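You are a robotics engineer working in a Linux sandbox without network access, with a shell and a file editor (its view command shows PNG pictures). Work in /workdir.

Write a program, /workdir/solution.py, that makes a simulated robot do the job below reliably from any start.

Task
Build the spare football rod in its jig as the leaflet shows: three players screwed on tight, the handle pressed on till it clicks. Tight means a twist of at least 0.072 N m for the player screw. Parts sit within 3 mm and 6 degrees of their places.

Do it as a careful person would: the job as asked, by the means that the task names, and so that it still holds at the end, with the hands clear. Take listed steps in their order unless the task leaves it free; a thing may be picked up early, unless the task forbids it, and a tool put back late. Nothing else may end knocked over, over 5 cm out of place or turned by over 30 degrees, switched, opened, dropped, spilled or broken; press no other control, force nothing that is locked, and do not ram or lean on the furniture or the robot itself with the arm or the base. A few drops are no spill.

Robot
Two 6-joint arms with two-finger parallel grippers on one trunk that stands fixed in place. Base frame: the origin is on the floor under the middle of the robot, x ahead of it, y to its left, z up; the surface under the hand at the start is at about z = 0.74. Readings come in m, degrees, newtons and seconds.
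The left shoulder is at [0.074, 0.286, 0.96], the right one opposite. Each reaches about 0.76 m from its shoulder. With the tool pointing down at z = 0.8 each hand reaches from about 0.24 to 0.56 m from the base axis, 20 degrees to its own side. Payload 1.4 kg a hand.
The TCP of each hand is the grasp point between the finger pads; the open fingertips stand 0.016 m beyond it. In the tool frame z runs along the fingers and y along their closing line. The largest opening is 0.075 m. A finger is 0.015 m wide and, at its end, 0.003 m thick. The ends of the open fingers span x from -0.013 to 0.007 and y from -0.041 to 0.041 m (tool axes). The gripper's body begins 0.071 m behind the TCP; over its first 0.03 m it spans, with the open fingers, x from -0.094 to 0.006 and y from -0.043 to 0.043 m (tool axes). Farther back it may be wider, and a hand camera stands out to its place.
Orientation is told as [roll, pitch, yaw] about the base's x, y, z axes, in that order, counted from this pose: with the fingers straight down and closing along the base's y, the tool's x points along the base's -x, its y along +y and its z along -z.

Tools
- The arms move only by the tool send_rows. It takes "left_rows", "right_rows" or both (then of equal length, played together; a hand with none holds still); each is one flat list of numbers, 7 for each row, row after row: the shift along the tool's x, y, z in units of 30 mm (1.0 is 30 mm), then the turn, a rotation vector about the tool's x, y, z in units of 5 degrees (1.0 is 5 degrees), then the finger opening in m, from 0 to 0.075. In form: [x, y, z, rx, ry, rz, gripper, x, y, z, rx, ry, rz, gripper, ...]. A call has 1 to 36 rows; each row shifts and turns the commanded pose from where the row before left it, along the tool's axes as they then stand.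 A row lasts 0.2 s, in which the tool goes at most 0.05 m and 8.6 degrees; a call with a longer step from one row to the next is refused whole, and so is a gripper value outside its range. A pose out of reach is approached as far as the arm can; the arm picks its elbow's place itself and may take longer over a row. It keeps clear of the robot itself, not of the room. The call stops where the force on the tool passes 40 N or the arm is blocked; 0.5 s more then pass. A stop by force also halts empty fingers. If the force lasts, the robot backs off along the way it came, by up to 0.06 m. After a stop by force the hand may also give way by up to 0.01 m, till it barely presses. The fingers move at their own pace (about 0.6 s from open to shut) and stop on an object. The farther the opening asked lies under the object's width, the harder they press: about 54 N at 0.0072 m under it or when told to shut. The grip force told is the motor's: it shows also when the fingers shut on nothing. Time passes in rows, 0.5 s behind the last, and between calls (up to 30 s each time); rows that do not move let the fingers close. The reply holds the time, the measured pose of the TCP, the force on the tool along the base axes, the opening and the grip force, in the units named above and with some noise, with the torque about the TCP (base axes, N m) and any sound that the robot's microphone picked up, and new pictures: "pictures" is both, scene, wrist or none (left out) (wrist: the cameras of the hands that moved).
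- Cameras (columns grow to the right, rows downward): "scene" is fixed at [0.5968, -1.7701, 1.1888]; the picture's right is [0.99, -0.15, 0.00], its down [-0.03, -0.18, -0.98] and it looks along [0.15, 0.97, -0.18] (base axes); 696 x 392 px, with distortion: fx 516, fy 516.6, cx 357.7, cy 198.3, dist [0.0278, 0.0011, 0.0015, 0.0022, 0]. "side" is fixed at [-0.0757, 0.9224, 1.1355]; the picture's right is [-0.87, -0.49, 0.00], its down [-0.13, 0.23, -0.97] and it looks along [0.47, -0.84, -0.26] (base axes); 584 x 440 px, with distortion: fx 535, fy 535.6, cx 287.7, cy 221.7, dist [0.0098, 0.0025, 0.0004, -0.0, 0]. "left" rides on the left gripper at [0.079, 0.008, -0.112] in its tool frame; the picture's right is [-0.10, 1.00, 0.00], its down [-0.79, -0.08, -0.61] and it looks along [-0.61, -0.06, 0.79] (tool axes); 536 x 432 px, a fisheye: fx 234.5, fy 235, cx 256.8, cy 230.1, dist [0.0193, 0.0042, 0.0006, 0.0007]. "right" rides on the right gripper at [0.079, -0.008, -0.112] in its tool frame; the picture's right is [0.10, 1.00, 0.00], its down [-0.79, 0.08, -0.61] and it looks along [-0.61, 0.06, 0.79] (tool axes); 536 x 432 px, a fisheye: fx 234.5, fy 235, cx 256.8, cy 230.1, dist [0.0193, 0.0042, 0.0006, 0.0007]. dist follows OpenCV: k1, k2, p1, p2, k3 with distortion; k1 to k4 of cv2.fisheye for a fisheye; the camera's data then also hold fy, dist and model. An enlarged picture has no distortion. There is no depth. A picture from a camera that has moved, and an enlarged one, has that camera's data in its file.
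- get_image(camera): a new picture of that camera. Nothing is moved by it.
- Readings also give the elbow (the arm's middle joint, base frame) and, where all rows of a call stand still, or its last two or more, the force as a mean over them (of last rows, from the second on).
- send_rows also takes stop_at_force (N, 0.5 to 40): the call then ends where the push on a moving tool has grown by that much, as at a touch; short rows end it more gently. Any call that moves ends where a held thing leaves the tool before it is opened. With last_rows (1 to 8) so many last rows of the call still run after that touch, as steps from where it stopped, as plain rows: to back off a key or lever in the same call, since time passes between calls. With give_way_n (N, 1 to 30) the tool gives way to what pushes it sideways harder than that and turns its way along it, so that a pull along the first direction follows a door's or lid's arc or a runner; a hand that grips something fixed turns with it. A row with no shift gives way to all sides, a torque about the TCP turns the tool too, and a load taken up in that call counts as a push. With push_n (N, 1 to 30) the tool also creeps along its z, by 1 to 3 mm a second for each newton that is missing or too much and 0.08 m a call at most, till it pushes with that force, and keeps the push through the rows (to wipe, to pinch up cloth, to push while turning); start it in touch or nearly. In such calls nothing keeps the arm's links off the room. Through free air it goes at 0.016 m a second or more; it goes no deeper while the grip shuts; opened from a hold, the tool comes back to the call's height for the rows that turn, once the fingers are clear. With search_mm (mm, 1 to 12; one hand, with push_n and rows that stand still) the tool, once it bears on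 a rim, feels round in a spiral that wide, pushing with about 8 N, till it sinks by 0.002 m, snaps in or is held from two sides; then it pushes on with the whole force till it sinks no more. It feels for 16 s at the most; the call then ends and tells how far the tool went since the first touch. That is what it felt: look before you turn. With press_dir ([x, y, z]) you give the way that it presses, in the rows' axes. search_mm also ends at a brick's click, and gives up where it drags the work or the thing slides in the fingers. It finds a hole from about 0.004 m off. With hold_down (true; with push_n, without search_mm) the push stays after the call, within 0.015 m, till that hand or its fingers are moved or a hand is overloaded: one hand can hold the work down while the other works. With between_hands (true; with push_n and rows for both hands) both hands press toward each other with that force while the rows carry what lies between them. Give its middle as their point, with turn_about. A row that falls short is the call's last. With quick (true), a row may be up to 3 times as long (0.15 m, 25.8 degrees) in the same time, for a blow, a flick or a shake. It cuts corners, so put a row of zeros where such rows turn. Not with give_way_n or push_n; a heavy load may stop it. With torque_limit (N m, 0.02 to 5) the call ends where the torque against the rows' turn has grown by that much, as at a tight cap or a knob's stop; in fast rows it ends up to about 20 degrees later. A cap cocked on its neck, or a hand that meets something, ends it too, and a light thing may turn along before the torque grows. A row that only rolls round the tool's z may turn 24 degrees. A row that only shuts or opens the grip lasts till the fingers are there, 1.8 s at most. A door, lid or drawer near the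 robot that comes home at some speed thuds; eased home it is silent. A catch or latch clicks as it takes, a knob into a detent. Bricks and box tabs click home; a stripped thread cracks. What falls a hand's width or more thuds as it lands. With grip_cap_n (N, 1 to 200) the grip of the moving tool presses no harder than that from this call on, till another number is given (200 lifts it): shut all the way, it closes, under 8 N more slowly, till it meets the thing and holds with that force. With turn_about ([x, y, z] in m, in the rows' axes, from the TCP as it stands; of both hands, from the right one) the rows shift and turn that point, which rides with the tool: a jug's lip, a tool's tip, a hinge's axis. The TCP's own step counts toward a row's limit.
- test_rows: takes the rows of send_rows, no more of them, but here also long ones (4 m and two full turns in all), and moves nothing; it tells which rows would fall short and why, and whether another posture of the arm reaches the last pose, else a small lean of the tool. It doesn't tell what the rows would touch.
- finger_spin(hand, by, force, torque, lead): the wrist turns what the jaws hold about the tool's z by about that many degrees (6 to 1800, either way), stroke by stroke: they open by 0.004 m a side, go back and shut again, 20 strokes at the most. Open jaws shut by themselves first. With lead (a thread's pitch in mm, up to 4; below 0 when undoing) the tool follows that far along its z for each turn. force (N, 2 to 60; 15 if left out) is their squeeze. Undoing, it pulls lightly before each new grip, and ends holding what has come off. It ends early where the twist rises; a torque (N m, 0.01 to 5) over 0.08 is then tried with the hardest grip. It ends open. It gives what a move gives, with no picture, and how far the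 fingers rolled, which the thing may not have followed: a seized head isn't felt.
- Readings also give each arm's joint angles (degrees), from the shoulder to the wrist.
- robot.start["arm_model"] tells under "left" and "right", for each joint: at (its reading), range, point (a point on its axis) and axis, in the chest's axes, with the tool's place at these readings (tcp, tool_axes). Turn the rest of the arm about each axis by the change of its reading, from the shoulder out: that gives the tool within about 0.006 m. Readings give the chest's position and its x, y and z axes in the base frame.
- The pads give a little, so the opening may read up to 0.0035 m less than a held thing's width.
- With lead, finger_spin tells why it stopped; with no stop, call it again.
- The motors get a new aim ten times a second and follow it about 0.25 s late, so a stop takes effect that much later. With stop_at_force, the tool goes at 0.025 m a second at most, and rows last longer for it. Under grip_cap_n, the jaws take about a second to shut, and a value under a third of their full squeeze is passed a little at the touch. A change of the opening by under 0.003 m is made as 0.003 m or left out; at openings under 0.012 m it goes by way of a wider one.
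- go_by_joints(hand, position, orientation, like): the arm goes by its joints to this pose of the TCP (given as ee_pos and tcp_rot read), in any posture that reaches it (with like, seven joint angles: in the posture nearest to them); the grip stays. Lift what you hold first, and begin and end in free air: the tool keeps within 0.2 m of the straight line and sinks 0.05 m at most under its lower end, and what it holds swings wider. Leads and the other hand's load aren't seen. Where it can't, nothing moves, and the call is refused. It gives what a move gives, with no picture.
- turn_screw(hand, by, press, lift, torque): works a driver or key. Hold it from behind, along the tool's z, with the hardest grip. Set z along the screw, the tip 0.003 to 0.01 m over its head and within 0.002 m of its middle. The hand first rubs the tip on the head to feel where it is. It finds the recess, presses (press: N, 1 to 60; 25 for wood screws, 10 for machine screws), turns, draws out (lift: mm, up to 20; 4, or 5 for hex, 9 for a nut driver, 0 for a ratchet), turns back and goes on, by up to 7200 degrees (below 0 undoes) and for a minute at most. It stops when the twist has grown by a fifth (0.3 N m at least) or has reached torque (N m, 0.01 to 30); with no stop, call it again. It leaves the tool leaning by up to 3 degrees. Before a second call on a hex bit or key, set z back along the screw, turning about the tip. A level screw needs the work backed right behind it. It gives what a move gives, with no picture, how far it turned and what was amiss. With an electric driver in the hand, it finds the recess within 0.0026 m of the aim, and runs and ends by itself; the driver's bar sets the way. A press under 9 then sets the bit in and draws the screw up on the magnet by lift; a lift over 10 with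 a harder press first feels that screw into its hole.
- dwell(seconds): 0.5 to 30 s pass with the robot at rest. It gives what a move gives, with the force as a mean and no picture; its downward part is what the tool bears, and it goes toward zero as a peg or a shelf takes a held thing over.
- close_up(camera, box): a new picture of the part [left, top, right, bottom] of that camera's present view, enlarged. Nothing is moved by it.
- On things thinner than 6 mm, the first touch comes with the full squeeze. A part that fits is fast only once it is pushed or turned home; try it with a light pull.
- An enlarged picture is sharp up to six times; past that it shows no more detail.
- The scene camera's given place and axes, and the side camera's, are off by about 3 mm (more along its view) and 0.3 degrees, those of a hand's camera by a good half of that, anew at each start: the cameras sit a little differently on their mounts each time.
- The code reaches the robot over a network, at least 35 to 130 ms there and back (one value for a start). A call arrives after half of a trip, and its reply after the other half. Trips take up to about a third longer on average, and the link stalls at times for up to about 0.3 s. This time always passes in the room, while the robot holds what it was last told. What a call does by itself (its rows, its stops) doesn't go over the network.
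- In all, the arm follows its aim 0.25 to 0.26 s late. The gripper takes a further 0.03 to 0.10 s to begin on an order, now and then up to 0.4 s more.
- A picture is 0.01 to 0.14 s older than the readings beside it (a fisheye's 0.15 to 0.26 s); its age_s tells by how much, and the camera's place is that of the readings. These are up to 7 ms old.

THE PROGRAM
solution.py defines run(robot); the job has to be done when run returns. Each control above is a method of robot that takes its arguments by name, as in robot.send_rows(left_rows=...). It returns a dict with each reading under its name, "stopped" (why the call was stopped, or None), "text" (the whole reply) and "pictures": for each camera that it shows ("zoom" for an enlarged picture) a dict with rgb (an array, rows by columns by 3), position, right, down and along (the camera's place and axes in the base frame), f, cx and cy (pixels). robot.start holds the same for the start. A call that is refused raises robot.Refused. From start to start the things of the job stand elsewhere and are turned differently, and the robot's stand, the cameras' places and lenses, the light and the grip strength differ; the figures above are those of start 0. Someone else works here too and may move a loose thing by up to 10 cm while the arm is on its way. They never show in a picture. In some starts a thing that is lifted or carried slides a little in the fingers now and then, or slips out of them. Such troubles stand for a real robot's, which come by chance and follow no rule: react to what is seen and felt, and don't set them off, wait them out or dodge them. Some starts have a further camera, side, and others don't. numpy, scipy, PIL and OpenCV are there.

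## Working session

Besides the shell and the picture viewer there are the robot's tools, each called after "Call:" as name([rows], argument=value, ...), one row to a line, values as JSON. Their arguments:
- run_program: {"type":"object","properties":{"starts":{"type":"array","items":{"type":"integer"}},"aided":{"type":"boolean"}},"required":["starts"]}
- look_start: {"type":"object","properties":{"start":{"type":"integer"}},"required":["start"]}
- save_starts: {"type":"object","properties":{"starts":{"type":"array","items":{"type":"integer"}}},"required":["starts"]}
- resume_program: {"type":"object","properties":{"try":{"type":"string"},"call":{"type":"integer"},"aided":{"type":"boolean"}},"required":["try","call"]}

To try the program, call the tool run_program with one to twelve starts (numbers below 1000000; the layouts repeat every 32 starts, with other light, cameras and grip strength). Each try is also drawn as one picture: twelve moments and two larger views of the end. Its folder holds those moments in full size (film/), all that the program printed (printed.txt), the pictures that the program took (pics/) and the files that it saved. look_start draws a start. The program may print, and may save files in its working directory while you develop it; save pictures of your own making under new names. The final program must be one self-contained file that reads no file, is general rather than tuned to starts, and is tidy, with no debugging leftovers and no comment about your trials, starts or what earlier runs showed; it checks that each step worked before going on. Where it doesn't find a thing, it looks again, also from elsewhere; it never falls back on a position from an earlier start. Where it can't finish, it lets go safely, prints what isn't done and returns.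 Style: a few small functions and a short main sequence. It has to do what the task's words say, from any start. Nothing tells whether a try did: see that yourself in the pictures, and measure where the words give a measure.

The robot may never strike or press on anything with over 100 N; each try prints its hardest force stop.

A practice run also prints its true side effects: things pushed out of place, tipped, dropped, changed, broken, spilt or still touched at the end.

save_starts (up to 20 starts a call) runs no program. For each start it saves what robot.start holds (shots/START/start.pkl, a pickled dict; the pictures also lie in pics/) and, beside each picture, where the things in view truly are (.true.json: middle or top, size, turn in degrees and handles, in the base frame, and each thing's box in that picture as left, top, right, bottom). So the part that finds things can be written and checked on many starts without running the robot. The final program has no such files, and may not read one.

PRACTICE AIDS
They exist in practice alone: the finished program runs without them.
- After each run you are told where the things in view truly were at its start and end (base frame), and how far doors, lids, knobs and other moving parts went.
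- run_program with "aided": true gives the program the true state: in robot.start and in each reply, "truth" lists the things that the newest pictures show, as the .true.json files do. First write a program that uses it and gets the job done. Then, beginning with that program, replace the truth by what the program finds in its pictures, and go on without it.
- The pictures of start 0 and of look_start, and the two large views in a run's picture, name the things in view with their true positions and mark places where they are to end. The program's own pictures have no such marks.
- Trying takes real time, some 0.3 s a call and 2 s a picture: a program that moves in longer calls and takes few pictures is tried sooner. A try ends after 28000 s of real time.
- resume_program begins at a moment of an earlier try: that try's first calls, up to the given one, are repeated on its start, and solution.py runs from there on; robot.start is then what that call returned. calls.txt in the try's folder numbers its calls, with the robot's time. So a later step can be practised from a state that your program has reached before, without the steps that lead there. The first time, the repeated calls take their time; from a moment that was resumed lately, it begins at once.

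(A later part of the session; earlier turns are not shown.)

```bash
cd /workdir; cat src/g_*.py
```

```text
# ---------------------------------------------------------------- taking things and putting them down

HOVER, PUSH = 40 * MM, 35 * MM
ALONG_SCREW = turn(Y, 90) @ turn(Z, 180) @ shift(x=4 * MM, z=-10 * MM)


class Grips:
    """Ways to hold a thing: the tool's `poses` in the thing's frame, the same once the jaws have `shut`, the `widths`
    between the pads, the `openings` on the way in and what each `costs`. Only the `fine` ones serve to build with;
    by then the tool sits on the thing as `used` tells."""

    def __init__(self, shape, *families, used=None):
        low, high = np.swapaxes(shape.solids, 0, 1) + [[[-MM]], [[MM]]]
        rows = [row for row in itertools.chain(*families)
                for points in [apply(row[0], np.vstack([finger(side, row[3], BLADE) for side in (1, -1)]))[:, None]]
                if not ((points > low) & (points < high)).all(-1).any()]
        self.poses, self.shut, self.widths, self.openings, self.costs, self.fine = map(np.array, zip(*rows))
        self.used = self.poses if used is None else np.broadcast_to(used, self.poses.shape)


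def flat_grips(x, low, width, yaws, skews, tilts, leans, fine):
    """Grips across a thing at x that keep the fingertips over the height `low`."""
    for yaw, skew, tilt, lean, gap in itertools.product(yaws, skews, tilts, leans, (16, 8)):
        sine, cosine = np.abs(np.sin(np.radians([skew, tilt, lean]))), np.cos(np.radians(skew))
        opening = (width + gap + 16 * sine[0]) / cosine + 12 * sine[2]
        tip = np.array([x, 0, low + 6 * sine[1] + opening / 2 * sine[2]]) * MM
        cost = abs(tilt - tilts[0]) / 10 + abs(lean) / 3 + abs(skew) / 5 + (gap < 10) * 2 + (not fine) * 2
        yield hand_at(tip, yaw + skew, tilt, lean), hand_at(tip, yaw, tilt, lean), width * MM, min(opening, 75) * MM, cost, fine


def half_grips(shape, low, tips, *more):
    tilts, skews = (5, -20, -10, 0, 10, 15, 20, 25, 30, 35, 40, 45), (0, 15, -15, 30, -30)
    return Grips(shape, flat_grips(-17, tips, 30, (0, 180), (0,), tilts, (0,), True),
                 flat_grips(-16, low + 2, 30, (0, 180), skews, tilts, (0, 10, -10), False),
                 flat_grips(-50, low + 1.5, 15.7, (0, 180), skews, tilts, (0, 10, -10), False),
                 *(flat_grips(*family, (90, -90), (0,), tilts, (0,), False) for family in more))


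def rod_grips():
    for tilt, lean, depth in itertools.product((0, -10, 10, 20), range(-50, 51, 5), (8, 6.5, 5)):
        T = hand_at(-36 * MM * X, 180, tilt, lean) @ shift(z=depth * MM)
        yield T, T, 16 * MM, 24 * MM, abs(lean) / 15 + abs(tilt) / 10 - depth / 2 + 4, True


def handle_grips():
    tilts = (0, -10, 10, 20, 30)
    return Grips(HANDLE, *(flat_grips(x, -9, 31, (180,), (0,), (20, 15, 25, 10), (0,), True) for x in (18, 8)),
                 *(flat_grips(x, -9, 31, (0, 180), (0, 15, -15), tilts, (0,), False) for x in (0, -25, 25)))


def screw_grips():
    """To build with, a screw is held by its head, with its tip toward the camera and the hand leaning away from it."""
    flat = inv(lying(4.8, 4.35)) @ shift(z=TABLE)
    for tilt, gap in itertools.product((-22, -27, -16, -10, -5), (12, 7)):
        T = flat @ hand_at(2 * MM * X, 180, tilt) @ shift(x=6 * MM)
        yield T, T, 9 * MM, (9 + gap) * MM, abs(tilt + 22) / 4 + (gap < 10) * 2, True
    tilts = (0, -20, -10, 10, 20, 25, 30, 35, 40, 45)
    for x, width, yaws, skews, leans in ((5, 9, (0, 180), (0, 15, -15, 30, -30), (0, 10, -10)), (15.5, 31, (90, -90), (0,), (0,))):
        for T, _, *rest in flat_grips(x, 0, width, yaws, skews, tilts, leans, False):
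            T = flat @ pose(p=(1.6 + 9.7 * T[2, 0]) * MM * unit(T[:3, 0] * (1, 1, 0))) @ T
            yield (T, T, *rest)


GRIPS = {BACK: half_grips(BACK, -14, -6, (22, -6, 28)), FRONT: half_grips(FRONT, 0, 5, (-2.5, 11, 39)),
         RESTING_ROD: Grips(RESTING_ROD, rod_grips()), SCREW: Grips(SCREW, screw_grips(), used=ALONG_SCREW), HANDLE: handle_grips()}
GRIPS[ROD] = GRIPS[RESTING_ROD]


def strain(arm, relief, tools, openings):
    """What it costs an arm to come down to each of these poses; infinite where it cannot."""
    q, above = arm.joints(tools), arm.joints(pose(p=HOVER * upward(tools)) @ tools)
    openings = np.broadcast_to(openings, tools.shape[:-2])
    cost = np.maximum(12 - np.minimum(spare(q), spare(above)), 0) / 2
    fine = (cost < 4.5) & arm.reaches(above)
    fine[fine] = relief.admits(arm, q[fine], openings[fine], relief.tight)
    cost[fine] += 5 * ~relief.admits(arm, q[fine], openings[fine], relief.easy)
    return np.where(fine, cost, np.inf)


def free_places(thing, relief):
    """Places on the table, at any heading, where the thing would lie well clear of all else."""
    x, y, yaw = np.meshgrid(np.arange(NEAR[0] + 0.03, 0.1, 0.025), np.arange(NEAR[1] + 0.1, FAR[1] - 0.08, 0.03), np.arange(0, 360, 30.0))
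    places = (shift(x, y) @ turn(Z, yaw) @ LOOKS[thing.shape][0]).reshape(-1, 4, 4)
    points = apply(places, thing.skin()[::5]) * (1, 1, 0) + (TABLE + 7 * MM) * Z
    clear = np.all([relief.room(relief.wide, points + step) > 0 for step in round_about(0, 0.008)], 0)
    return places[clear & (points[..., 0].min(-1) > NEAR[0] + 0.012)]


def plan(bench, thing, goals, later=()):
    """Chooses a thing's next move: to one of its goals, or else to a place on the table from which it can be taken
    to one. `later` are things that will be in the way by then. Gives the cost, arm, grip, place and whether it is a goal."""
    grips, now, then = GRIPS[thing.shape], Relief(bench.but(thing)), Relief(bench.but(thing) + list(later))
    arms, fine = bench.arms, np.flatnonzero(grips.fine)
    costs = grips.costs + 2 * thing.troubles * bench.rng.random(len(grips.costs))
    failed = sum(12 * (apart(thing.T @ grips.poses, tool)[1] < 18) for tool in thing.shunned)
    take = np.array([strain(arm, now, thing.T @ grips.poses, grips.openings) + costs + failed for arm in arms])
    give = np.full(take.shape + (len(goals),), np.inf)
    for k, arm in enumerate(arms):
        give[k, fine] = strain(arm, then, goals @ grips.used[fine, None], grips.openings[fine, None])
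    direct = take[..., None] + give + (np.inf if later else 0)
    k, n, goal = np.unravel_index(direct.argmin(), direct.shape)
    best = direct.min(), arms[k], n, goals[goal], True
    if best[0] > 12 and thing.shape not in (ROD, RESTING_ROD):
        places = free_places(thing, then)
        way = 10 * (apart(places, thing.T)[0] + apart(places, goals[0])[0])
        places, way = places[np.argsort(way)[:900]], np.sort(way)[:900]
        legs = []
        for leg in (take, give.min(-1) + costs):
            pairs = [(k, n) for k in (0, 1) for n in np.argsort(leg[k])[:8] if np.isfinite(leg[k, n])]
            legs.append((pairs, np.array([strain(arms[k], then, places @ grips.shut[n], grips.openings[n]) + leg[k, n] for k, n in pairs])))
        (pairs, first), (_, second) = legs
        if len(first) and len(second):
            total = first + second.min(0) + way + 4
            pair, place = np.unravel_index(total.argmin(), total.shape)
            if total.min() < best[0]:
                best = total.min(), arms[pairs[pair][0]], pairs[pair][1], places[place], False
    return best


def handiest(bench, shape, goals):
    """The loose thing of a kind that lies in the way at its goal, or else is the easiest to bring there.
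    One that gave much trouble on the table is sought afresh."""
    doubtful = [thing for thing in bench.loose(shape) if thing.troubles > 2 and thing.T[2, 3] < -0.02]
    bench.things, bench.doubtful = bench.but(*doubtful), bench.doubtful + [thing.T for thing in doubtful]
    for look in (survey, find_on_board):
        if not bench.loose(shape):
            look(bench)
    if not bench.loose(shape):
        raise Trouble('the part was not found')
    away = {thing: apart(thing.T, goals[0])[0] for thing in bench.loose(shape)}
    return min(away, key=lambda thing: (away[thing] > 0.045, plan(bench, thing, goals)[0] + 10 * away[thing] + 3 * thing.troubles))


def is_there(bench, view, thing, radius, turned=180):
    """Finds a thing at or near its old place; one that lies on the jig may lie aslant."""
    if thing.shape in (ROD, RESTING_ROD):
        return refine(bench, view, thing, doubt((2, 2, 0.5), (0.2, 0.1, 0.2)))
    doubts = [doubt((3, 3, 1.5), (1, 1, 3))] + [doubt((6, 10, 4), (6, 4, 6))] * bool(thing.T[2, 3] > -0.01)
    near = thing.shape is not SCREW and any(refine(bench, view, thing, unsure) for unsure in doubts)
    return near or find_near(bench, view, thing, radius, turned)


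def seek(bench, thing):
    """Looks where a thing lies now: at its old place, and round it from other sides."""
    before = thing.T
    for radius, side in ((0.02, ABOVE), (0.11, ABOVE), (0.11, RIGHT), (0.11, LEFT), (0.11, NEARSIDE)):
        middle = apply(thing.T, thing.skin().mean(0))
        view = bench.look_at(middle, 0.2 + radius, (0.05 if thing.shape is SCREW else 0.1) + radius / 2, side)
        if is_there(bench, view, thing, radius):
            if apart(before, thing.T)[0] > 0.02:
                thing.shunned = []
            for block in bench.all(SCREW_BLOCK) + bench.all(TOOL_BLOCK):
                if apart(block.T, thing.T)[0] < 0.15:
                    refine(bench, view, block, doubt((4, 4, 0.5), (0.2, 0.2, 0.5)))
            return find_bore(bench, thing) if thing.shape is HANDLE else None
    bench.things.remove(thing)
    raise Trouble('it is not where it was')


def around(thing):
    return np.vstack(thing.boxes())


def check_hold(bench, arm, view, unsure):
    """Sees how the held thing sits in the hand."""
    if not any(refine(bench, view, arm.held, unsure * size ** 2) for size in (1, 4)):
        raise Trouble('it does not sit right in the hand')
    arm.hold = inv(arm.tool) @ arm.held.T


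def sliding(arm):
    """How a thing may slide and turn between the pads."""
    return doubt((1.5, 0.5, 1.5), (1, 3, 1), shift(z=-0.01) @ arm.hold)


def reach_for(bench, arm, thing, n):
    """Brings the open fingers round a thing, for its nth grip, looking twice on the way."""
    grips, small = GRIPS[thing.shape], thing.shape is SCREW
    grip, up, planned = grips.poses[n], upward(thing.T @ grips.poses[n]), thing.T
    bench.travel(arm, arm.joints(pose(p=HOVER * up) @ thing.T @ grip))
    arm.wide = grips.openings[n]
    arm.grip(arm.wide)
    for lift in (16 * MM, 0):
        view = arm.look(around(thing), 20)
        hidden = small and view.without(bench.but(thing)).sees(view.project(around(thing))).mean() < 0.7
        if hidden or not is_there(bench, view, thing, 0.012, 24):
            if not hidden and thing.shape not in (ROD, RESTING_ROD):
                raise Trouble('it is not where it was')
            bench.fix(arm, view)
        if np.greater(apart(planned, thing.T), (0.013, 15)).any():
            thing.shunned = []
            raise Trouble('it has moved')
        arm.land(pose(p=lift * up) @ thing.T @ grip, (3 if lift else 1.3) * MM, small and not lift)
    note('grip', arm, thing, grip)
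    if apart(arm.tool, thing.T @ grip)[0] > 7 * MM:
        raise Trouble('the hand does not get down to it')


def take(bench, arm, thing, n):
    """Shuts the hand on a thing that lies there, with its nth grip."""
    grips = GRIPS[thing.shape]
    grip, (under, over) = grips.poses[n], (3.7, 2) if grips.fine[n] else (6.5, 12)
    thing.shunned.append(thing.T @ grip)
    reach_for(bench, arm, thing, n)
    if thing.shape is SCREW:
        thing.T = shift(z=apply(arm.tool, TIP * Z)[2] - apply(thing.T @ grip, TIP * Z)[2]) @ thing.T
    off = untwist(inv(thing.T @ grip) @ arm.tool) * (1, 0, 1, 0, 1, 0)
    arm.grip(0)
    note('width', arm.width)
    if not -under * MM < arm.width - grips.widths[n] < over * MM:
        raise Trouble('the fingers did not shut on it')
    arm.held, arm.hold, thing.shunned = thing, inv(grips.shut[n] @ twist(off)), []
    arm.carry()


def lift(bench, arm):
    """Lifts the held thing off the table, drawing it out first if something stands over it."""
    relief, skin = Relief(bench.but(arm.held)), apply(arm.held.T, arm.held.skin())
    steps = np.vstack([np.zeros(3)] + [size * turn(Z, np.arange(0, 360, 45))[:, :3, 0] for size in (0.005, 0.01, 0.02)])
    aside = steps[np.argmax(relief.room(relief.easy, skin + steps[:, None] + 8 * MM * Z) > 0)]
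    if aside.any():
        arm.glide(pose(p=aside + MM * Z) @ arm.tool, step=0.003)
    arm.rise(HOVER * Z)


def let_go(arm, place=None):
    """Opens the hand and takes it clear; what it held then lies at `place`."""
    if place is not None:
        arm.held.T = place
    arm.held = None
    arm.send([arm.aim] * 3, arm.wide, load=np.zeros((2, 3)))
    if arm.tool[2, 3] < 0.045:
        arm.rise(HOVER * upward(arm.tool), step=0.006)


def lay(bench, arm, place):
    """Lays the held thing on the table."""
    bench.travel(arm, arm.joints(shift(z=HOVER) @ place @ inv(arm.hold)))
    arm.glide(shift(z=-1.5 * MM) @ place @ inv(arm.hold), step=0.004)
    let_go(arm, place)


def plan_push(bench, thing):
    """Chooses how the flat of the shut fingers can push a thing to where more grips get at it: the arm, its first pose and the way."""
    relief, crowded, skin, grips = Relief(bench.but(thing)), Relief(bench.things), apply(thing.T, thing.skin()), GRIPS[thing.shape]
    middle, best = skin.mean(0) * (1, 1, 0) + (TABLE + 3 * MM) * Z, [(np.inf,)]
    yaw, tilt, lean = (a.ravel() for a in np.meshgrid((80, 90, 100, 260, 270, 280), np.arange(-25, 46, 5.0), np.arange(-35, 36, 5.0)))
    for arm, face, off in itertools.product(bench.arms, heading(thing.T) + np.arange(0, 360, 90), (0, 20, -20)):
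        ahead, way = turn(Z, [face, face + off])[:, :3, 0]
        if relief.room(relief.easy, skin + np.linspace(0.3, 1.1, 5)[:, None, None] * PUSH * way + 4 * MM * Z).min() > 0:
            starts = hand_at(middle + ahead * (((skin - middle) @ ahead).min() - 9 * MM), face + yaw, tilt, lean)
            cost = strain(arm, crowded, starts, 0) + (np.abs(tilt) + 2 * np.abs(lean) + np.abs(yaw % 180 - 90) + abs(off)) / 10
            for part in (0.3, 0.6, 1.2):
                cost[cost < np.inf] += strain(arm, relief, pose(p=part * PUSH * way) @ starts[cost < np.inf], 0) / 3
            gained = np.isfinite(strain(arm, relief, pose(p=PUSH * way) @ thing.T @ grips.poses, grips.openings)).sum()
            best.append((cost.min() - 3 * np.log(gained + 0.1) + 2 * bench.rng.random(), arm, starts[cost.argmin()], way))
    cost, *push = min(best, key=lambda b: b[0])
    if np.isinf(cost):
        raise Trouble('no hand gets at it')
    return push


def push_out(bench, thing):
    """Pushes a thing that no grip gets at out into the open."""
    arm, start, way = plan_push(bench, thing)
    note('PUSH OUT', arm.hand, place_text(thing.T), place_text(start @ inv(pose(DOWN))), way)
    arm.wide, start = 0, inv(thing.T) @ start
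    arm.grip(0)
    bench.travel(arm, arm.joints(pose(p=HOVER * upward(thing.T @ start)) @ thing.T @ start))
    is_there(bench, arm.look(around(thing), 20), thing, 0.012, 24)
    start = thing.T @ start
    arm.land(pose(p=16 * MM * upward(start)) @ start, 3 * MM)
    arm.land(start, 3 * MM, touch=True)
    arm.glide(pose(p=1.25 * PUSH * way - 4 * MM * Z) @ start, step=0.003)
    thing.T, thing.shunned = pose(p=PUSH * way) @ thing.T, []
    let_go(arm)


def move(bench, thing, goals, later=()):
    """Takes a thing up. If the hand can then bring it to one of its goals, gives that arm and goal; else lays it handier."""
    seek(bench, thing)
    cost, arm, n, place, direct = plan(bench, thing, goals, later)
    if np.isinf(cost):
        return push_out(bench, thing)
    note('plan', arm, thing, n, place, direct, cost)
    take(bench, arm, thing, n)
    lift(bench, arm)
    return (arm, place) if direct else lay(bench, arm, place)


def fetch(bench, shape, goals):
    """Brings a loose thing of a kind into a hand that can take it to one of its goals; gives that arm and goal."""
    thing = bench.busy = handiest(bench, shape, goals)
    for _ in range(5):
        taken = move(bench, thing, goals)
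        if taken:
            return taken
    raise Trouble('it could not be taken')


def put_aside(bench, arm):
    """Lays the held thing on a free place, as flat and as low as the hand's hold on it allows."""
    thing, relief, ways = arm.held, Relief(bench.but(arm.held)), []
    places = free_places(thing, relief)
    places = places[np.argsort(apart(places, thing.T)[0])[:1500]]
    for pitch, gap in ((0, 0), (0, 5), (20, 3), (40, 3), (60, 3), (-20, 3), (0, 12)):
        tilted = places @ turn(Y, pitch)
        tilted = shift(z=TABLE + gap * MM - apply(tilted[0], thing.skin())[:, 2].min()) @ tilted
        cost = strain(arm, relief, tilted @ inv(arm.hold), arm.wide) + 20 * apart(places, thing.T)[0] + bench.rng.random(len(places))
        ways.append((cost.min() + abs(pitch) / 3 + gap, tilted[cost.argmin()], places[cost.argmin()]))
    cost, tilted, place = min(ways, key=lambda way: way[0])
    if np.isinf(cost):
        raise Trouble('no place was found to lay it down')
    lay(bench, arm, tilted)
    thing.T = place


def free_hands(bench):
    """Lays down what a hand still holds, and takes the hands clear."""
    for arm in bench.arms:
        thing = arm.held
        if thing and arm.width < 2 * MM:
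            let_go(arm, shift(*thing.T[:2, 3]) @ turn(Z, heading(thing.T)) @ LOOKS.get(thing.shape, [np.eye(4)])[0])
        elif thing and thing.shape is ROD:
            lay(bench, arm, bench.all(ROD_REST)[0].T)
        elif thing:
            if thing.T[2, 3] < 0.05:
                lift(bench, arm)
            put_aside(bench, arm)
        elif not arm.parked:
            let_go(arm)
```

```bash
cd /workdir; cat src/h_*.py src/i_*.py
```

```text
# ---------------------------------------------------------------- the halves and the rod

def astray(arm, half, goal):
    """How far a half's corners lie from their places; what the camera tells along its line of sight counts for less."""
    corners = np.array([(-70, 0, 0), (10, 15, 0), (10, -15, 0)]) * MM
    off, ray = apply(half.T, corners) - apply(goal, corners), unit(apply(goal, corners) - apply(arm.tool, CAMERA))
    return np.linalg.norm(off - 0.65 * ray * (off * ray).sum(1, keepdims=True), axis=1).max()


def is_seated(arm, half, goal, tolerance):
    return astray(arm, half, goal) < tolerance and np.degrees(np.arccos(min(half.T[2, 2], 1))) < 1.7


def nest_view(y):
    return round_about((-0.02, y, BOARD), 0.06)


def seat(bench, arm, goal):
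    """Sets a held half down on its place again and again, each time with a better aim, till it sinks in."""
    half, miss = arm.held, np.zeros(6)
    bench.travel(arm, arm.joints(shift(z=HOVER) @ goal @ inv(arm.hold)))
    for n in range(17):
        view = arm.look(np.vstack([around(half), nest_view(goal[1, 3])]))
        check_hold(bench, arm, view, sliding(arm))
        bench.fix(arm, view)
        note('seen', n, mm(inv(goal) @ half.T), 'astray %.1f' % (astray(arm, half, goal) * 1000))
        if is_seated(arm, half, goal, (1.5 + 0.1 * n) * MM):
            return
        aim = goal @ twist(-miss * FLAT) @ shift(z=(10 if n == 0 else max(-4 - n, -10)) * MM)
        miss += max(0.6 / (1 + n / 2), 0.3) * (arm.peck(aim, arm.hold, 23 * MM * Z) - miss)
    raise Trouble('it did not go in')


def place_half(bench, shape, y):
    arm, goal = fetch(bench, shape, shift(y=y)[None])
    half = arm.held
    seat(bench, arm, goal)
    let_go(arm, goal)
    view = arm.look(np.vstack([around(half), nest_view(y)]))
    bench.fix(arm, view)
    found = refine(bench, view, half, doubt(2, 2))
    note('END', mm(inv(goal) @ half.T), 'astray %.1f' % (astray(arm, half, goal) * 1000))
    if not found or not is_seated(arm, half, goal, 2.2 * MM):
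        raise Trouble('it does not lie in its nest')
    half.T, half.placed = goal, True


def is_under(relief, thing):
    return relief.room(relief.wide, apply(thing.T, thing.skin()) + round_about(0, 0.012)[:, None] + 0.015 * Z).min() < -0.01


def clear_way(bench):
    """Moves the parts that lie where the rod's end will stand over them."""
    rod = Thing(ROD, ROD_HOME)
    relief = Relief([rod])
    for shape, goals in ((FRONT, shift(y=np.array(NESTS))), (SCREW, screw_goals(NESTS[2], 30)), (HANDLE, handle_goals())):
        for thing in bench.loose(shape) * 3:
            if is_under(relief, thing):
                bench.busy = thing
                move(bench, thing, goals, [rod])


def take_rod(bench, rod, goal):
    """Takes the rod from its rest, or from where it lies; gives the arm."""
    if not refine(bench, bench.look_at(apply(rod.T, -0.23 * X), 0.22, 0.1), rod, doubt((5, 7, 1), (0.2, 0.2, 1))):
        raise Trouble('the rod is not where it was')
    cost, arm, n, *_ = plan(bench, rod, goal[None])
    if np.isinf(cost):
        raise Trouble('no grip was found for it')
    note('plan', arm, rod, n, goal, True, cost)
    take(bench, arm, rod, n)
    if rod.shape is RESTING_ROD:
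        rod.shape = ROD
        bench.add(ROD_REST, rod.T)
    return arm


def lower_rod(bench, arm, goal):
    """Brings the held rod over the grooves, corrects its aim a few times and sets it down."""
    miss = np.zeros(6)
    for place in (shift(z=0.038 - arm.held.T[2, 3]) @ arm.held.T, shift(z=0.038) @ goal):
        arm.glide(place @ inv(arm.hold), step=0.008)
    for n, height in enumerate((16, 12, 12, -1)):
        hold, view = arm.hold, arm.look(nest_view(0))
        with contextlib.suppress(Trouble):
            check_hold(bench, arm, view, sliding(arm))
            bench.fix(arm, view)
        note('hold', mm(inv(hold) @ arm.hold))
        arm.hold = hold @ shift(x=(inv(hold) @ arm.hold)[0, 3])
        miss += 0.8 / (1 + n / 2) * (arm.peck(goal @ twist(-miss) @ shift(z=height * MM), arm.hold, 20 * MM * Z) - miss)
        note('peck', n, mm(inv(goal) @ arm.held.T), 'miss', (miss * 1000)[:3].round(1))


def lay_rod(bench):
    """Lays the rod in the grooves, a little short of the stop, and slides it home."""
    rod, goal = (bench.all(RESTING_ROD) + bench.all(ROD))[0], shift(y=-6 * MM) @ ROD_HOME
    arm = take_rod(bench, rod, goal)
    middle = apply(arm.hold, -30 * MM * X)
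    arm.send([arm.aim] * 3, load=np.array([4.2 * Z, middle]))
    lower_rod(bench, arm, goal)
    for force, y in (((0, 0, -2), -6), ((0, 4, -1), -1), ((0, 10, -1), 2), ((0, 2, -1), 0.5)):
        arm.send([arm.joints(shift(y=y * MM) @ ROD_HOME @ inv(arm.hold))] * 5, load=np.array([force, middle]))
        note('push', force, mm(inv(ROD_HOME) @ rod.T))
    let_go(arm, ROD_HOME)
    found = refine(bench, bench.look_at(NESTS[1] * Y, 0.16, 0.06), rod, doubt((2, 0.3, 0.3), (4, 0.05, 0.05)))
    note('END', mm(inv(ROD_HOME) @ rod.T))
    if not found or abs(rod.T[1, 3]) > 1.2 * MM or apart(rod.T, ROD_HOME)[1] > 12:
        raise Trouble('its holes do not stand over the nests')
    rod.T, rod.placed = ROD_HOME, True


# ---------------------------------------------------------------- the screws

FACE, HEAD = 14 * MM, 2 * MM * X
STANDOUT, PITCH, SNUG, TWIST = 4.32 * MM, 0.8 * MM, 88, 0.165


def screw_goals(y, lean):
    """A screw that stands over a player's hole, turned this way and that, with its tip leaning away from the hand's camera."""
    return shift(y=y, z=FACE + 31 * MM) @ turn(Z, np.arange(120, 241, 15.0)) @ turn(Y, 90 + lean)


def least_tilt(bench, arm, y):
    """How far a hand has to lean to reach over a player's hole."""
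    relief = Relief(bench.but(arm.held))
    return next((tilt for tilt in range(6, 40, 2) if strain(arm, relief, screw_goals(y, tilt) @ ALONG_SCREW, 8 * MM).min() < 3), 40)


def slant(arm):
    """How far a held screw points off the fingers, toward the camera."""
    return np.degrees(np.arctan2(arm.hold[0, 0], arm.hold[2, 0]))


def swung(arm, angle):
    """The hold on a screw that has swung round its head by this much more."""
    pivot = pose(p=apply(arm.hold, HEAD))
    return pivot @ turn(Y, angle) @ inv(pivot) @ arm.hold


def at_edge(arm, y, tilt, angle, gap=0):
    """The tool's pose in which the held screw, at this slant, touches the board's far edge."""
    lean, hands = np.radians(angle - tilt), hand_at(np.zeros(3), 0, tilt)
    out = np.where(lean > 0, 29 * np.sin(lean), 20 * np.tan(lean)) + 2.4 + gap
    return shift(BOARD_FAR[0] + out * MM, y, BOARD + np.minimum(29 * np.cos(np.maximum(lean, 0)) - 8, 19) * MM) @ pose(p=-apply(hands, [apply(arm.hold, HEAD)])[..., 0, :]) @ hands


def swing(bench, arm, y, steep):
    """Pushes a held screw against the board's far edge, so that it swings between the pads till its slant is nearly `steep`."""
    relief, screw = Relief(bench.but(arm.held)), arm.held
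    ys, tilts = (a.ravel() for a in np.meshgrid(np.arange(-0.2, 0.26, 0.015), np.arange(20, 46, 5.0)))
    starts, ends = at_edge(arm, ys, tilts, slant(arm), 8), at_edge(arm, ys, tilts, steep)
    cost = sum(strain(arm, relief, tools, arm.width) for tools in (starts, ends)) + 10 * np.abs(ys - y) + np.abs(slant(arm) - tilts - 15) / 5
    cost += 50 * (relief.room(relief.easy, apply(starts @ arm.hold, screw.skin()) + round_about(0, 0.002)[:, None, None]).min(0) < 0)
    if cost.min() > 50:
        raise Trouble("no free place was found at the board's edge")
    start, end, miss = starts[cost.argmin()], ends[cost.argmin()], 3 * MM * X
    bench.travel(arm, arm.joints(shift(z=HOVER) @ start))
    bench.fix(arm, arm.look(round_about((-0.02, ys[cost.argmin()], BOARD), 0.12)))
    arm.glide(start, step=0.006)
    for _ in range(8):
        arm.glide(pose(p=-miss) @ end, step=0.004)
        head = apply(screw.T, HEAD)
        x, _, z = apply(inv(arm.tool), [BOARD_FAR[0] + 2.4 * MM, head[1], BOARD - MM]) - apply(arm.hold, HEAD)
        note('swing', ((head - apply(end @ arm.hold, HEAD)) / MM).round(1), (miss / MM).round(1), np.degrees(np.arctan2(x, z)), arm.reply[arm.hand + '_force'])
        if np.degrees(np.arctan2(x, z)) < steep + 8:
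            break
        miss += (4 * MM, 0, 0.7 * (head - apply(end @ arm.hold, HEAD))[2])
    arm.hold = swung(arm, np.degrees(np.arctan2(x, z)) - slant(arm))
    arm.glide(shift(x=6 * MM) @ end, step=0.004)
    arm.rise(HOVER * Z)
    note('swung', slant(arm), place_text(arm.hold))


def player_seen(bench, arm, view, y, screw):
    """Where a player shows in the view, as against its nest. A front that has been pushed off its place has to be set again."""
    front, sure = min(bench.all(FRONT), key=lambda front: apart(front.T, shift(y=y))[0]), bench.fix(arm, view)
    T, share, _ = fit(view, FRONT, shift(y=y), doubt((1, 1 if screw.placed else 6, 0.5), (0.5, 0.5, 1)) * (1 if sure else 4), [screw])
    note('refine', view, front, T, share)
    if sure and not screw.placed and (share < 0.4 or abs(T[1, 3] - y) > 5 * MM):
        front.T, front.placed = T, False
        bench.done.discard((place_half, FRONT, y))
        raise Trouble('the player is not in its nest')
    return T @ shift(y=-y) if share > 0.4 else np.eye(4)


def depth(arm, tip):
    return FACE - (arm.tool @ tip)[2, 3]


def sink(arm, tip, y):
    """Presses a screw that stands in a front's hole on through the rod. The front is loose on the rod:
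    the screw draws it to and fro till their holes line up. Says whether it went through."""
    over = shift(y=y - (arm.tool @ tip)[1, 3], z=depth(arm, tip) - 13 * MM) @ arm.tool
    for sway in (0, 3, -3, 6, -6, 9, -9):
        arm.glide(shift(y=sway * MM) @ over, step=0.002)
        note('sway', sway, mm(shift(y=-y, z=-FACE) @ arm.tool @ tip))
        if depth(arm, tip) > 10 * MM:
            arm.glide(shift(z=-6 * MM) @ over, step=0.002)
            note('deep', mm(shift(y=-y, z=-FACE) @ arm.tool @ tip))
            break
    return depth(arm, tip) > 13 * MM


def check_screw(bench, arm, y, pivot):
    """Sees how the screw sits in the hand, in which it may have swung by some degrees; gives the view."""
    view = arm.look(np.vstack([around(Thing(FRONT, shift(y=y))), arm.held.T[:3, 3]]))
    check_hold(bench, arm, View(view.lens, view.eye), doubt((pivot / 3, 0.7, pivot / 6), (0.1, pivot, 2)))
    note('hold', '%.1f' % slant(arm), place_text(arm.hold))
    return view


def find_tip(arm, view):
    """Learns how far the held screw has swung from where its steel ends, over the player's blue."""
    holds = swung(arm, np.arange(-20, 20.1, 0.25))
    line = apply(holds, np.outer(np.arange(25.25, 37, 0.5), MM * X)) + 1.85 * MM * np.cross(Y, holds[:, None, :3, 0])
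    steel = sample(cv2.GaussianBlur(view.rgb, (0, 0), 1.5), view.project(apply(arm.tool, line))) @ STEEL
    step = steel[:, :12].mean(1) - steel[:, 12:].mean(1)
    note('scan', step.argmax() / 4 - 20, step.max().round())
    if step.max() > 25:
        arm.hold = holds[step.argmax()]
        arm.carry()


def over_hole(bench, arm, y, least):
    """Brings a held screw to where its tip shows on a player's hole, 15 mm over it; gives its turn, as an index to the goals."""
    goals = screw_goals(y, max(least - slant(arm), 0))
    tools = goals @ inv(arm.hold)
    k = np.argmin(strain(arm, Relief(bench.but(arm.held)), shift(z=0.003) @ tools, arm.width) + np.abs(goals[:, 1, 2]))
    ray = apply(tools[k], CAMERA) - (0, y, FACE)
    bench.travel(arm, arm.joints(pose(p=0.015 * ray / ray[2]) @ tools[k]))
    return k


def enter(bench, arm, y, least):
    """Sets a held screw's tip down by its hole again and again, each time with a better aim, till it sinks in."""
    screw, mouth, miss, touching = arm.held, shift(y=y, z=FACE), np.zeros(6), False
    k = over_hole(bench, arm, y, least)
    for n in range(14):
        view = check_screw(bench, arm, y, 2 if n else 6)
        find_tip(arm, view)
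        if not max(least - 15, -8) < slant(arm) < 45:
            raise Trouble('it has swung in the fingers')
        off = player_seen(bench, arm, view, y, screw)
        point, eye = apply(inv(off), [apply(screw.T, 31 * MM * X), view.eye[:3, 3]])
        if touching:
            point += (point - eye) * (FACE - point[2]) / (point - eye)[2]
        goal = screw_goals(y, max(least - slant(arm), 0))[k]
        tip = pose((arm.hold @ inv(goal))[:3, :3], apply(inv(arm.tool), point))
        aim = mouth @ twist(-miss * FLAT) @ shift(*bench.rng.normal(size=2) * n * 0.06 * MM, z=(3 if n == 0 else -6) * MM)
        note('tip', ((point - mouth[:3, 3]) / MM).round(1))
        miss += max(0.6 / (1 + n / 2), 0.3) * (arm.peck(aim, tip, 16 * MM * Z) - miss)
        note('peck', n, mm(inv(mouth) @ arm.tool @ tip), 'miss', (miss * 1000)[:3].round(1))
        touching = n > 0 and depth(arm, tip) < 3 * MM
        if depth(arm, tip) > 3 * MM:
            before = slant(arm)
            if sink(arm, tip, y - (off @ mouth)[1, 3] + y):
                check_screw(bench, arm, y, 4)
                if abs(slant(arm) - before) < 12:
                    return
            arm.rise(15 * MM * Z, step=0.004)
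    raise Trouble('it did not go in')


def head_height(bench, arm, screw, y):
    """Looks at an upright screw; gives how far its head stands over the player, or None if it does not show."""
    view = arm.look(np.vstack([around(Thing(FRONT, shift(y=y))), (0, y, 0.035)]))
    off = player_seen(bench, arm, view, y, screw)
    others = [Thing(shape, off @ T) for shape, T in ((FRONT, shift(y=y)), (BACK, shift(y=y)), (ROD, ROD_HOME))]
    for higher in (0, 6, 12, -5):
        guess = off @ shift(z=higher * MM) @ screw.T
        seen, share, _ = fit(view, SCREW, guess, doubt((2, 0.15, 0.15), (0.1, 0.5, 0.5)), others)
        note('refine', view, screw, seen, share)
        if share > 0.55:
            screw.T = inv(off) @ guess @ shift(x=(inv(guess) @ seen)[0, 3])
            return screw.T[2, 3] - 4 * MM - FACE


def set_screw(bench, y):
    least = {arm: least_tilt(bench, arm, y) for arm in bench.arms}
    arm, _ = fetch(bench, SCREW, screw_goals(y, max(min(least.values()) + 2, 24)))
    screw = arm.held
    note('least', list(least.values()), arm.hand)
    swing(bench, arm, y, max(least[arm], 14))
    enter(bench, arm, y, least[arm])
    screw.placed, screw.turned = True, 0
    let_go(arm, shift(y=y, z=FACE + STANDOUT + 4 * MM) @ turn(Y, 90))
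    gap = head_height(bench, arm, screw, y)
    note('END gap', gap)
    if gap is None:
        screw.T, screw.placed = shift(y=y, z=BOARD - TABLE) @ LOOKS[SCREW][0], False
        raise Trouble('no screw stands in the hole')


def on_head(y, gap, yaw, tilt):
    """The tool's pose with its fingertips round the head of a screw that stands so far out; the lower it is, the nearer their corners."""
    return hand_at((0, y, FACE + max(gap - MM, MM)), yaw, tilt) @ shift(x=-max(min(tilt / 6, 3.5) * MM - gap, 0))


def plan_stroke(bench, y):
    """The arm, the tilt and the headings, clockwise, of a long and upright stroke round a screw."""
    relief, yaws, best = Relief(bench.things), np.arange(150, -151, -5.0), []
    for arm, tilt in itertools.product(bench.arms, range(10, 41, 5)):
        q = np.array([arm.joints(on_head(y, gap, yaws, tilt)) for gap in (3 * MM, 25 * MM)])
        fine = (relief.admits(arm, q, 20 * MM, relief.tight - 0.02) & (spare(q) > 9)).all(0)
        ends = np.flatnonzero(np.diff(np.r_[0, fine, 0])).reshape(-1, 2)
        best += [(np.log(min(b - a, 31)) - tilt / 30, arm, tilt, yaws[a + max(b - a - 31, 0) // 2:b][:31]) for a, b in ends]
    if not best:
        raise Trouble('no hand can turn it')
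    return max(best, key=lambda b: b[0])[1:]


def stroke(arm, way, hard, torque):
    """Grips a screw's head and turns it along a way. Gives the degrees that it has followed, and whether its twist reached the torque."""
    arm.grip(0 if hard else 5.5 * MM)
    start, stop = arm.tool, ''
    if not 6 * MM < arm.width < 10 * MM:
        return 0, False
    try:
        arm.follow(arm.joints(way), torque_limit=torque)
    except Trouble as trouble:
        stop = str(trouble)
        if 'torque' not in stop and 'left the tool' not in stop:
            raise
    return apart(start, arm.tool)[1] * (0.5 if 'left the tool' in stop else 1), 'torque' in stop


def tighten(bench, y):
    """Turns a screw in by its head, stroke by stroke, till it lies on the player and has twice borne the twist.
    Once it should be tight by the count of its turns, the strokes are short, so as to spare the thread."""
    screw, borne = min(bench.all(SCREW), key=lambda screw: abs(screw.T[1, 3] - y)), 0
    arm, tilt, yaws = plan_stroke(bench, y)
    bench.travel(arm, arm.joints(on_head(y, 0.025, yaws[0], tilt)))
    arm.wide, gap = 20 * MM, screw.T[2, 3] - 4 * MM - FACE
    arm.grip(arm.wide)
    for _ in range(40):
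        seen = head_height(bench, arm, screw, y)
        gap += 0 if seen is None else 0.6 * (seen - gap)
        screw.T[2, 3] = FACE + 4 * MM + gap
        due = STANDOUT / PITCH * 360 + SNUG - screw.turned
        part, torque = yaws[:max(int(due / 5), 5) + 1], float(np.clip(TWIST + 0.0006 * due, 0.1, TWIST))
        arm.land(on_head(y, gap, yaws[0], tilt), 1.2 * MM)
        turned, tight = stroke(arm, on_head(y, gap, part[1:], tilt), due < 5 * len(yaws) + SNUG or gap < 0.4 * MM, torque)
        note('STROKE', arm.hand, tilt, yaws[0], part[-1], 'gap %.2f' % (gap * 1000), seen, arm.width, arm.reply[arm.hand + '_grip_force'], torque, tight, round(screw.turned + turned), arm.heard)
        screw.turned += turned
        gap, borne = max(gap - turned / 360 * PITCH, 0), (borne + 1) * tight
        if borne >= (2 if due < turned + 30 and gap < 2 * MM else 4):
            return let_go(arm)
        arm.grip(arm.wide)
        back = yaws[np.argmin(apart(on_head(y, gap, yaws, tilt), arm.tool)[1])::-2]
        arm.follow(arm.joints(shift(z=0.012) @ on_head(y, gap, np.r_[back, yaws[0]], tilt)))
    raise Trouble('it did not get tight')


# ---------------------------------------------------------------- the handle

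HANDLE_HOME, RUN, FLEX = shift(y=-335 * MM) @ turn(Z, 90), 45 * MM, 0.55 * MM


def handle_goals():
    """The handle just before the rod's end, on one or another of its flats."""
    return HANDLE_HOME @ shift(x=-RUN - 4 * MM) @ turn(X, np.array([0, 45, -45.0]))


def sight(bench, arm):
    """Sees how the handle sits in the hand and where the rod's end is; gives the view."""
    view = arm.look(np.vstack([round_about(-0.275 * Y, 0.012), apply(arm.held.T, round_about(0.04 * X, 0.02))]))
    check_hold(bench, arm, view, doubt((2, 0.5, 1.5), (1, 2, 1)))
    arm.fix(view, [arm.held], ROD_END)
    return view


def line_up(bench, arm, goal):
    miss = np.zeros(6)
    for n in range(10):
        sight(bench, arm)
        mouth = apply(inv(goal) @ arm.held.T, 0.05 * X)
        note('line', n, mm(inv(goal) @ arm.held.T), (mouth / MM).round(1), place_text(arm.hold))
        if n > 1 and np.linalg.norm(mouth[1:]) < 0.9 * MM:
            return
        miss += max(0.7 / (1 + n / 2), 0.3) * (arm.peck(goal @ twist(-miss), arm.hold, 20 * MM * Z) - miss)


def push(arm, home, along, force):
    """Aims the held handle at a place along the rod, with a force; gives how far it has truly come."""
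    aim = arm.joints(shift(z=0.5 * MM) @ home @ shift(x=along + FLEX * force) @ inv(arm.hold))
    arm.send(np.linspace(arm.aim, aim, 5)[1:], load=np.array([force * Y, arm.hold[:3, 3]]))
    note('PUSH', force, mm(inv(home) @ arm.held.T), arm.reply[arm.hand + '_force'], arm.heard)
    return (inv(home) @ arm.held.T)[0, 3] - FLEX * force


def slide_on(arm, home):
    """Pushes the handle along the rod, harder where it sticks, till it clicks; says whether it did."""
    along, force, arm.heard = -RUN - 4 * MM, 0, ''
    while force <= (8 if along < 10 * MM - RUN else 30):
        before, along = along, push(arm, home, min(along + 3 * MM, 2 * MM), force)
        if 'snap' in arm.heard:
            break
        force = force + 2 if along - before < 1.5 * MM else max(force - 2, 2)
    push(arm, home, along, 0)
    return 'snap' in arm.heard


def press_handle(bench):
    arm, goal = fetch(bench, HANDLE, handle_goals())
    handle, home = arm.held, goal @ shift(x=RUN + 4 * MM)
    bench.travel(arm, arm.joints(shift(z=0.02) @ goal @ inv(arm.hold)))
    if shows_bore(bench, sight(bench, arm), handle, handle.T) is False:
        raise Trouble('its closed end faces the rod')
    for _ in range(4):
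        line_up(bench, arm, goal)
        if slide_on(arm, home):
            sight(bench, arm)
            note('END', mm(inv(home) @ handle.T))
            handle.placed = True
            return let_go(arm, home)
        arm.glide(goal @ inv(arm.hold), step=0.004)
    raise Trouble('it did not click')


# ---------------------------------------------------------------- the job

PLAYERS = (('left', NESTS[0]), ('right', NESTS[2]), ('middle', NESTS[1]))
STEPS = {(calibrate,): 'finding the jig', (survey,): 'finding the parts',
         **{(place_half, BACK, y): 'the %s back half' % name for name, y in PLAYERS},
         (clear_way,): 'making way for the rod', (lay_rod,): 'the rod',
         **{(place_half, FRONT, y): 'the %s front half' % name for name, y in PLAYERS},
         **{(set_screw, y): 'setting the %s screw' % name for name, y in PLAYERS},
         **{(tighten, y): 'tightening the %s screw' % name for name, y in PLAYERS},
         (press_handle,): 'the handle'}


def attempt(bench, name, step, *arguments):
    """Tries a step; says whether it worked."""
    note('step', bench, name)
    try:
        step(bench, *arguments)
    except Trouble as trouble:
        print('%s: %s' % (name, trouble))
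        note('TROUBLE', name, trouble)
        return False
    return True


def withdraw(bench):
    free_hands(bench)
    for arm in bench.arms:
        bench.park(arm)


def work(bench):
    """Goes on with the first step that is not done, till all are done or one has failed too often; gives the rest."""
    failures = collections.Counter()
    while True:
        undone = [step for step in STEPS if step not in bench.done]
        if not undone or failures[undone[0]] == 8:
            return [STEPS[step] for step in undone]
        if attempt(bench, STEPS[undone[0]], *undone[0]):
            bench.done.add(undone[0])
            continue
        failures[undone[0]] += 1
        if bench.busy:
            bench.busy.troubles += 1
        if not any(attempt(bench, 'freeing the hands', free_hands) for _ in range(4)):
            return [STEPS[step] for step in STEPS if step not in bench.done]


def run(robot):
    bench = Bench(robot)
    undone = work(bench)
    any(attempt(bench, 'taking the hands clear', withdraw) for _ in range(3))
    print('Not done: %s.' % ', '.join(undone) if undone else 'The rod is built.')
```

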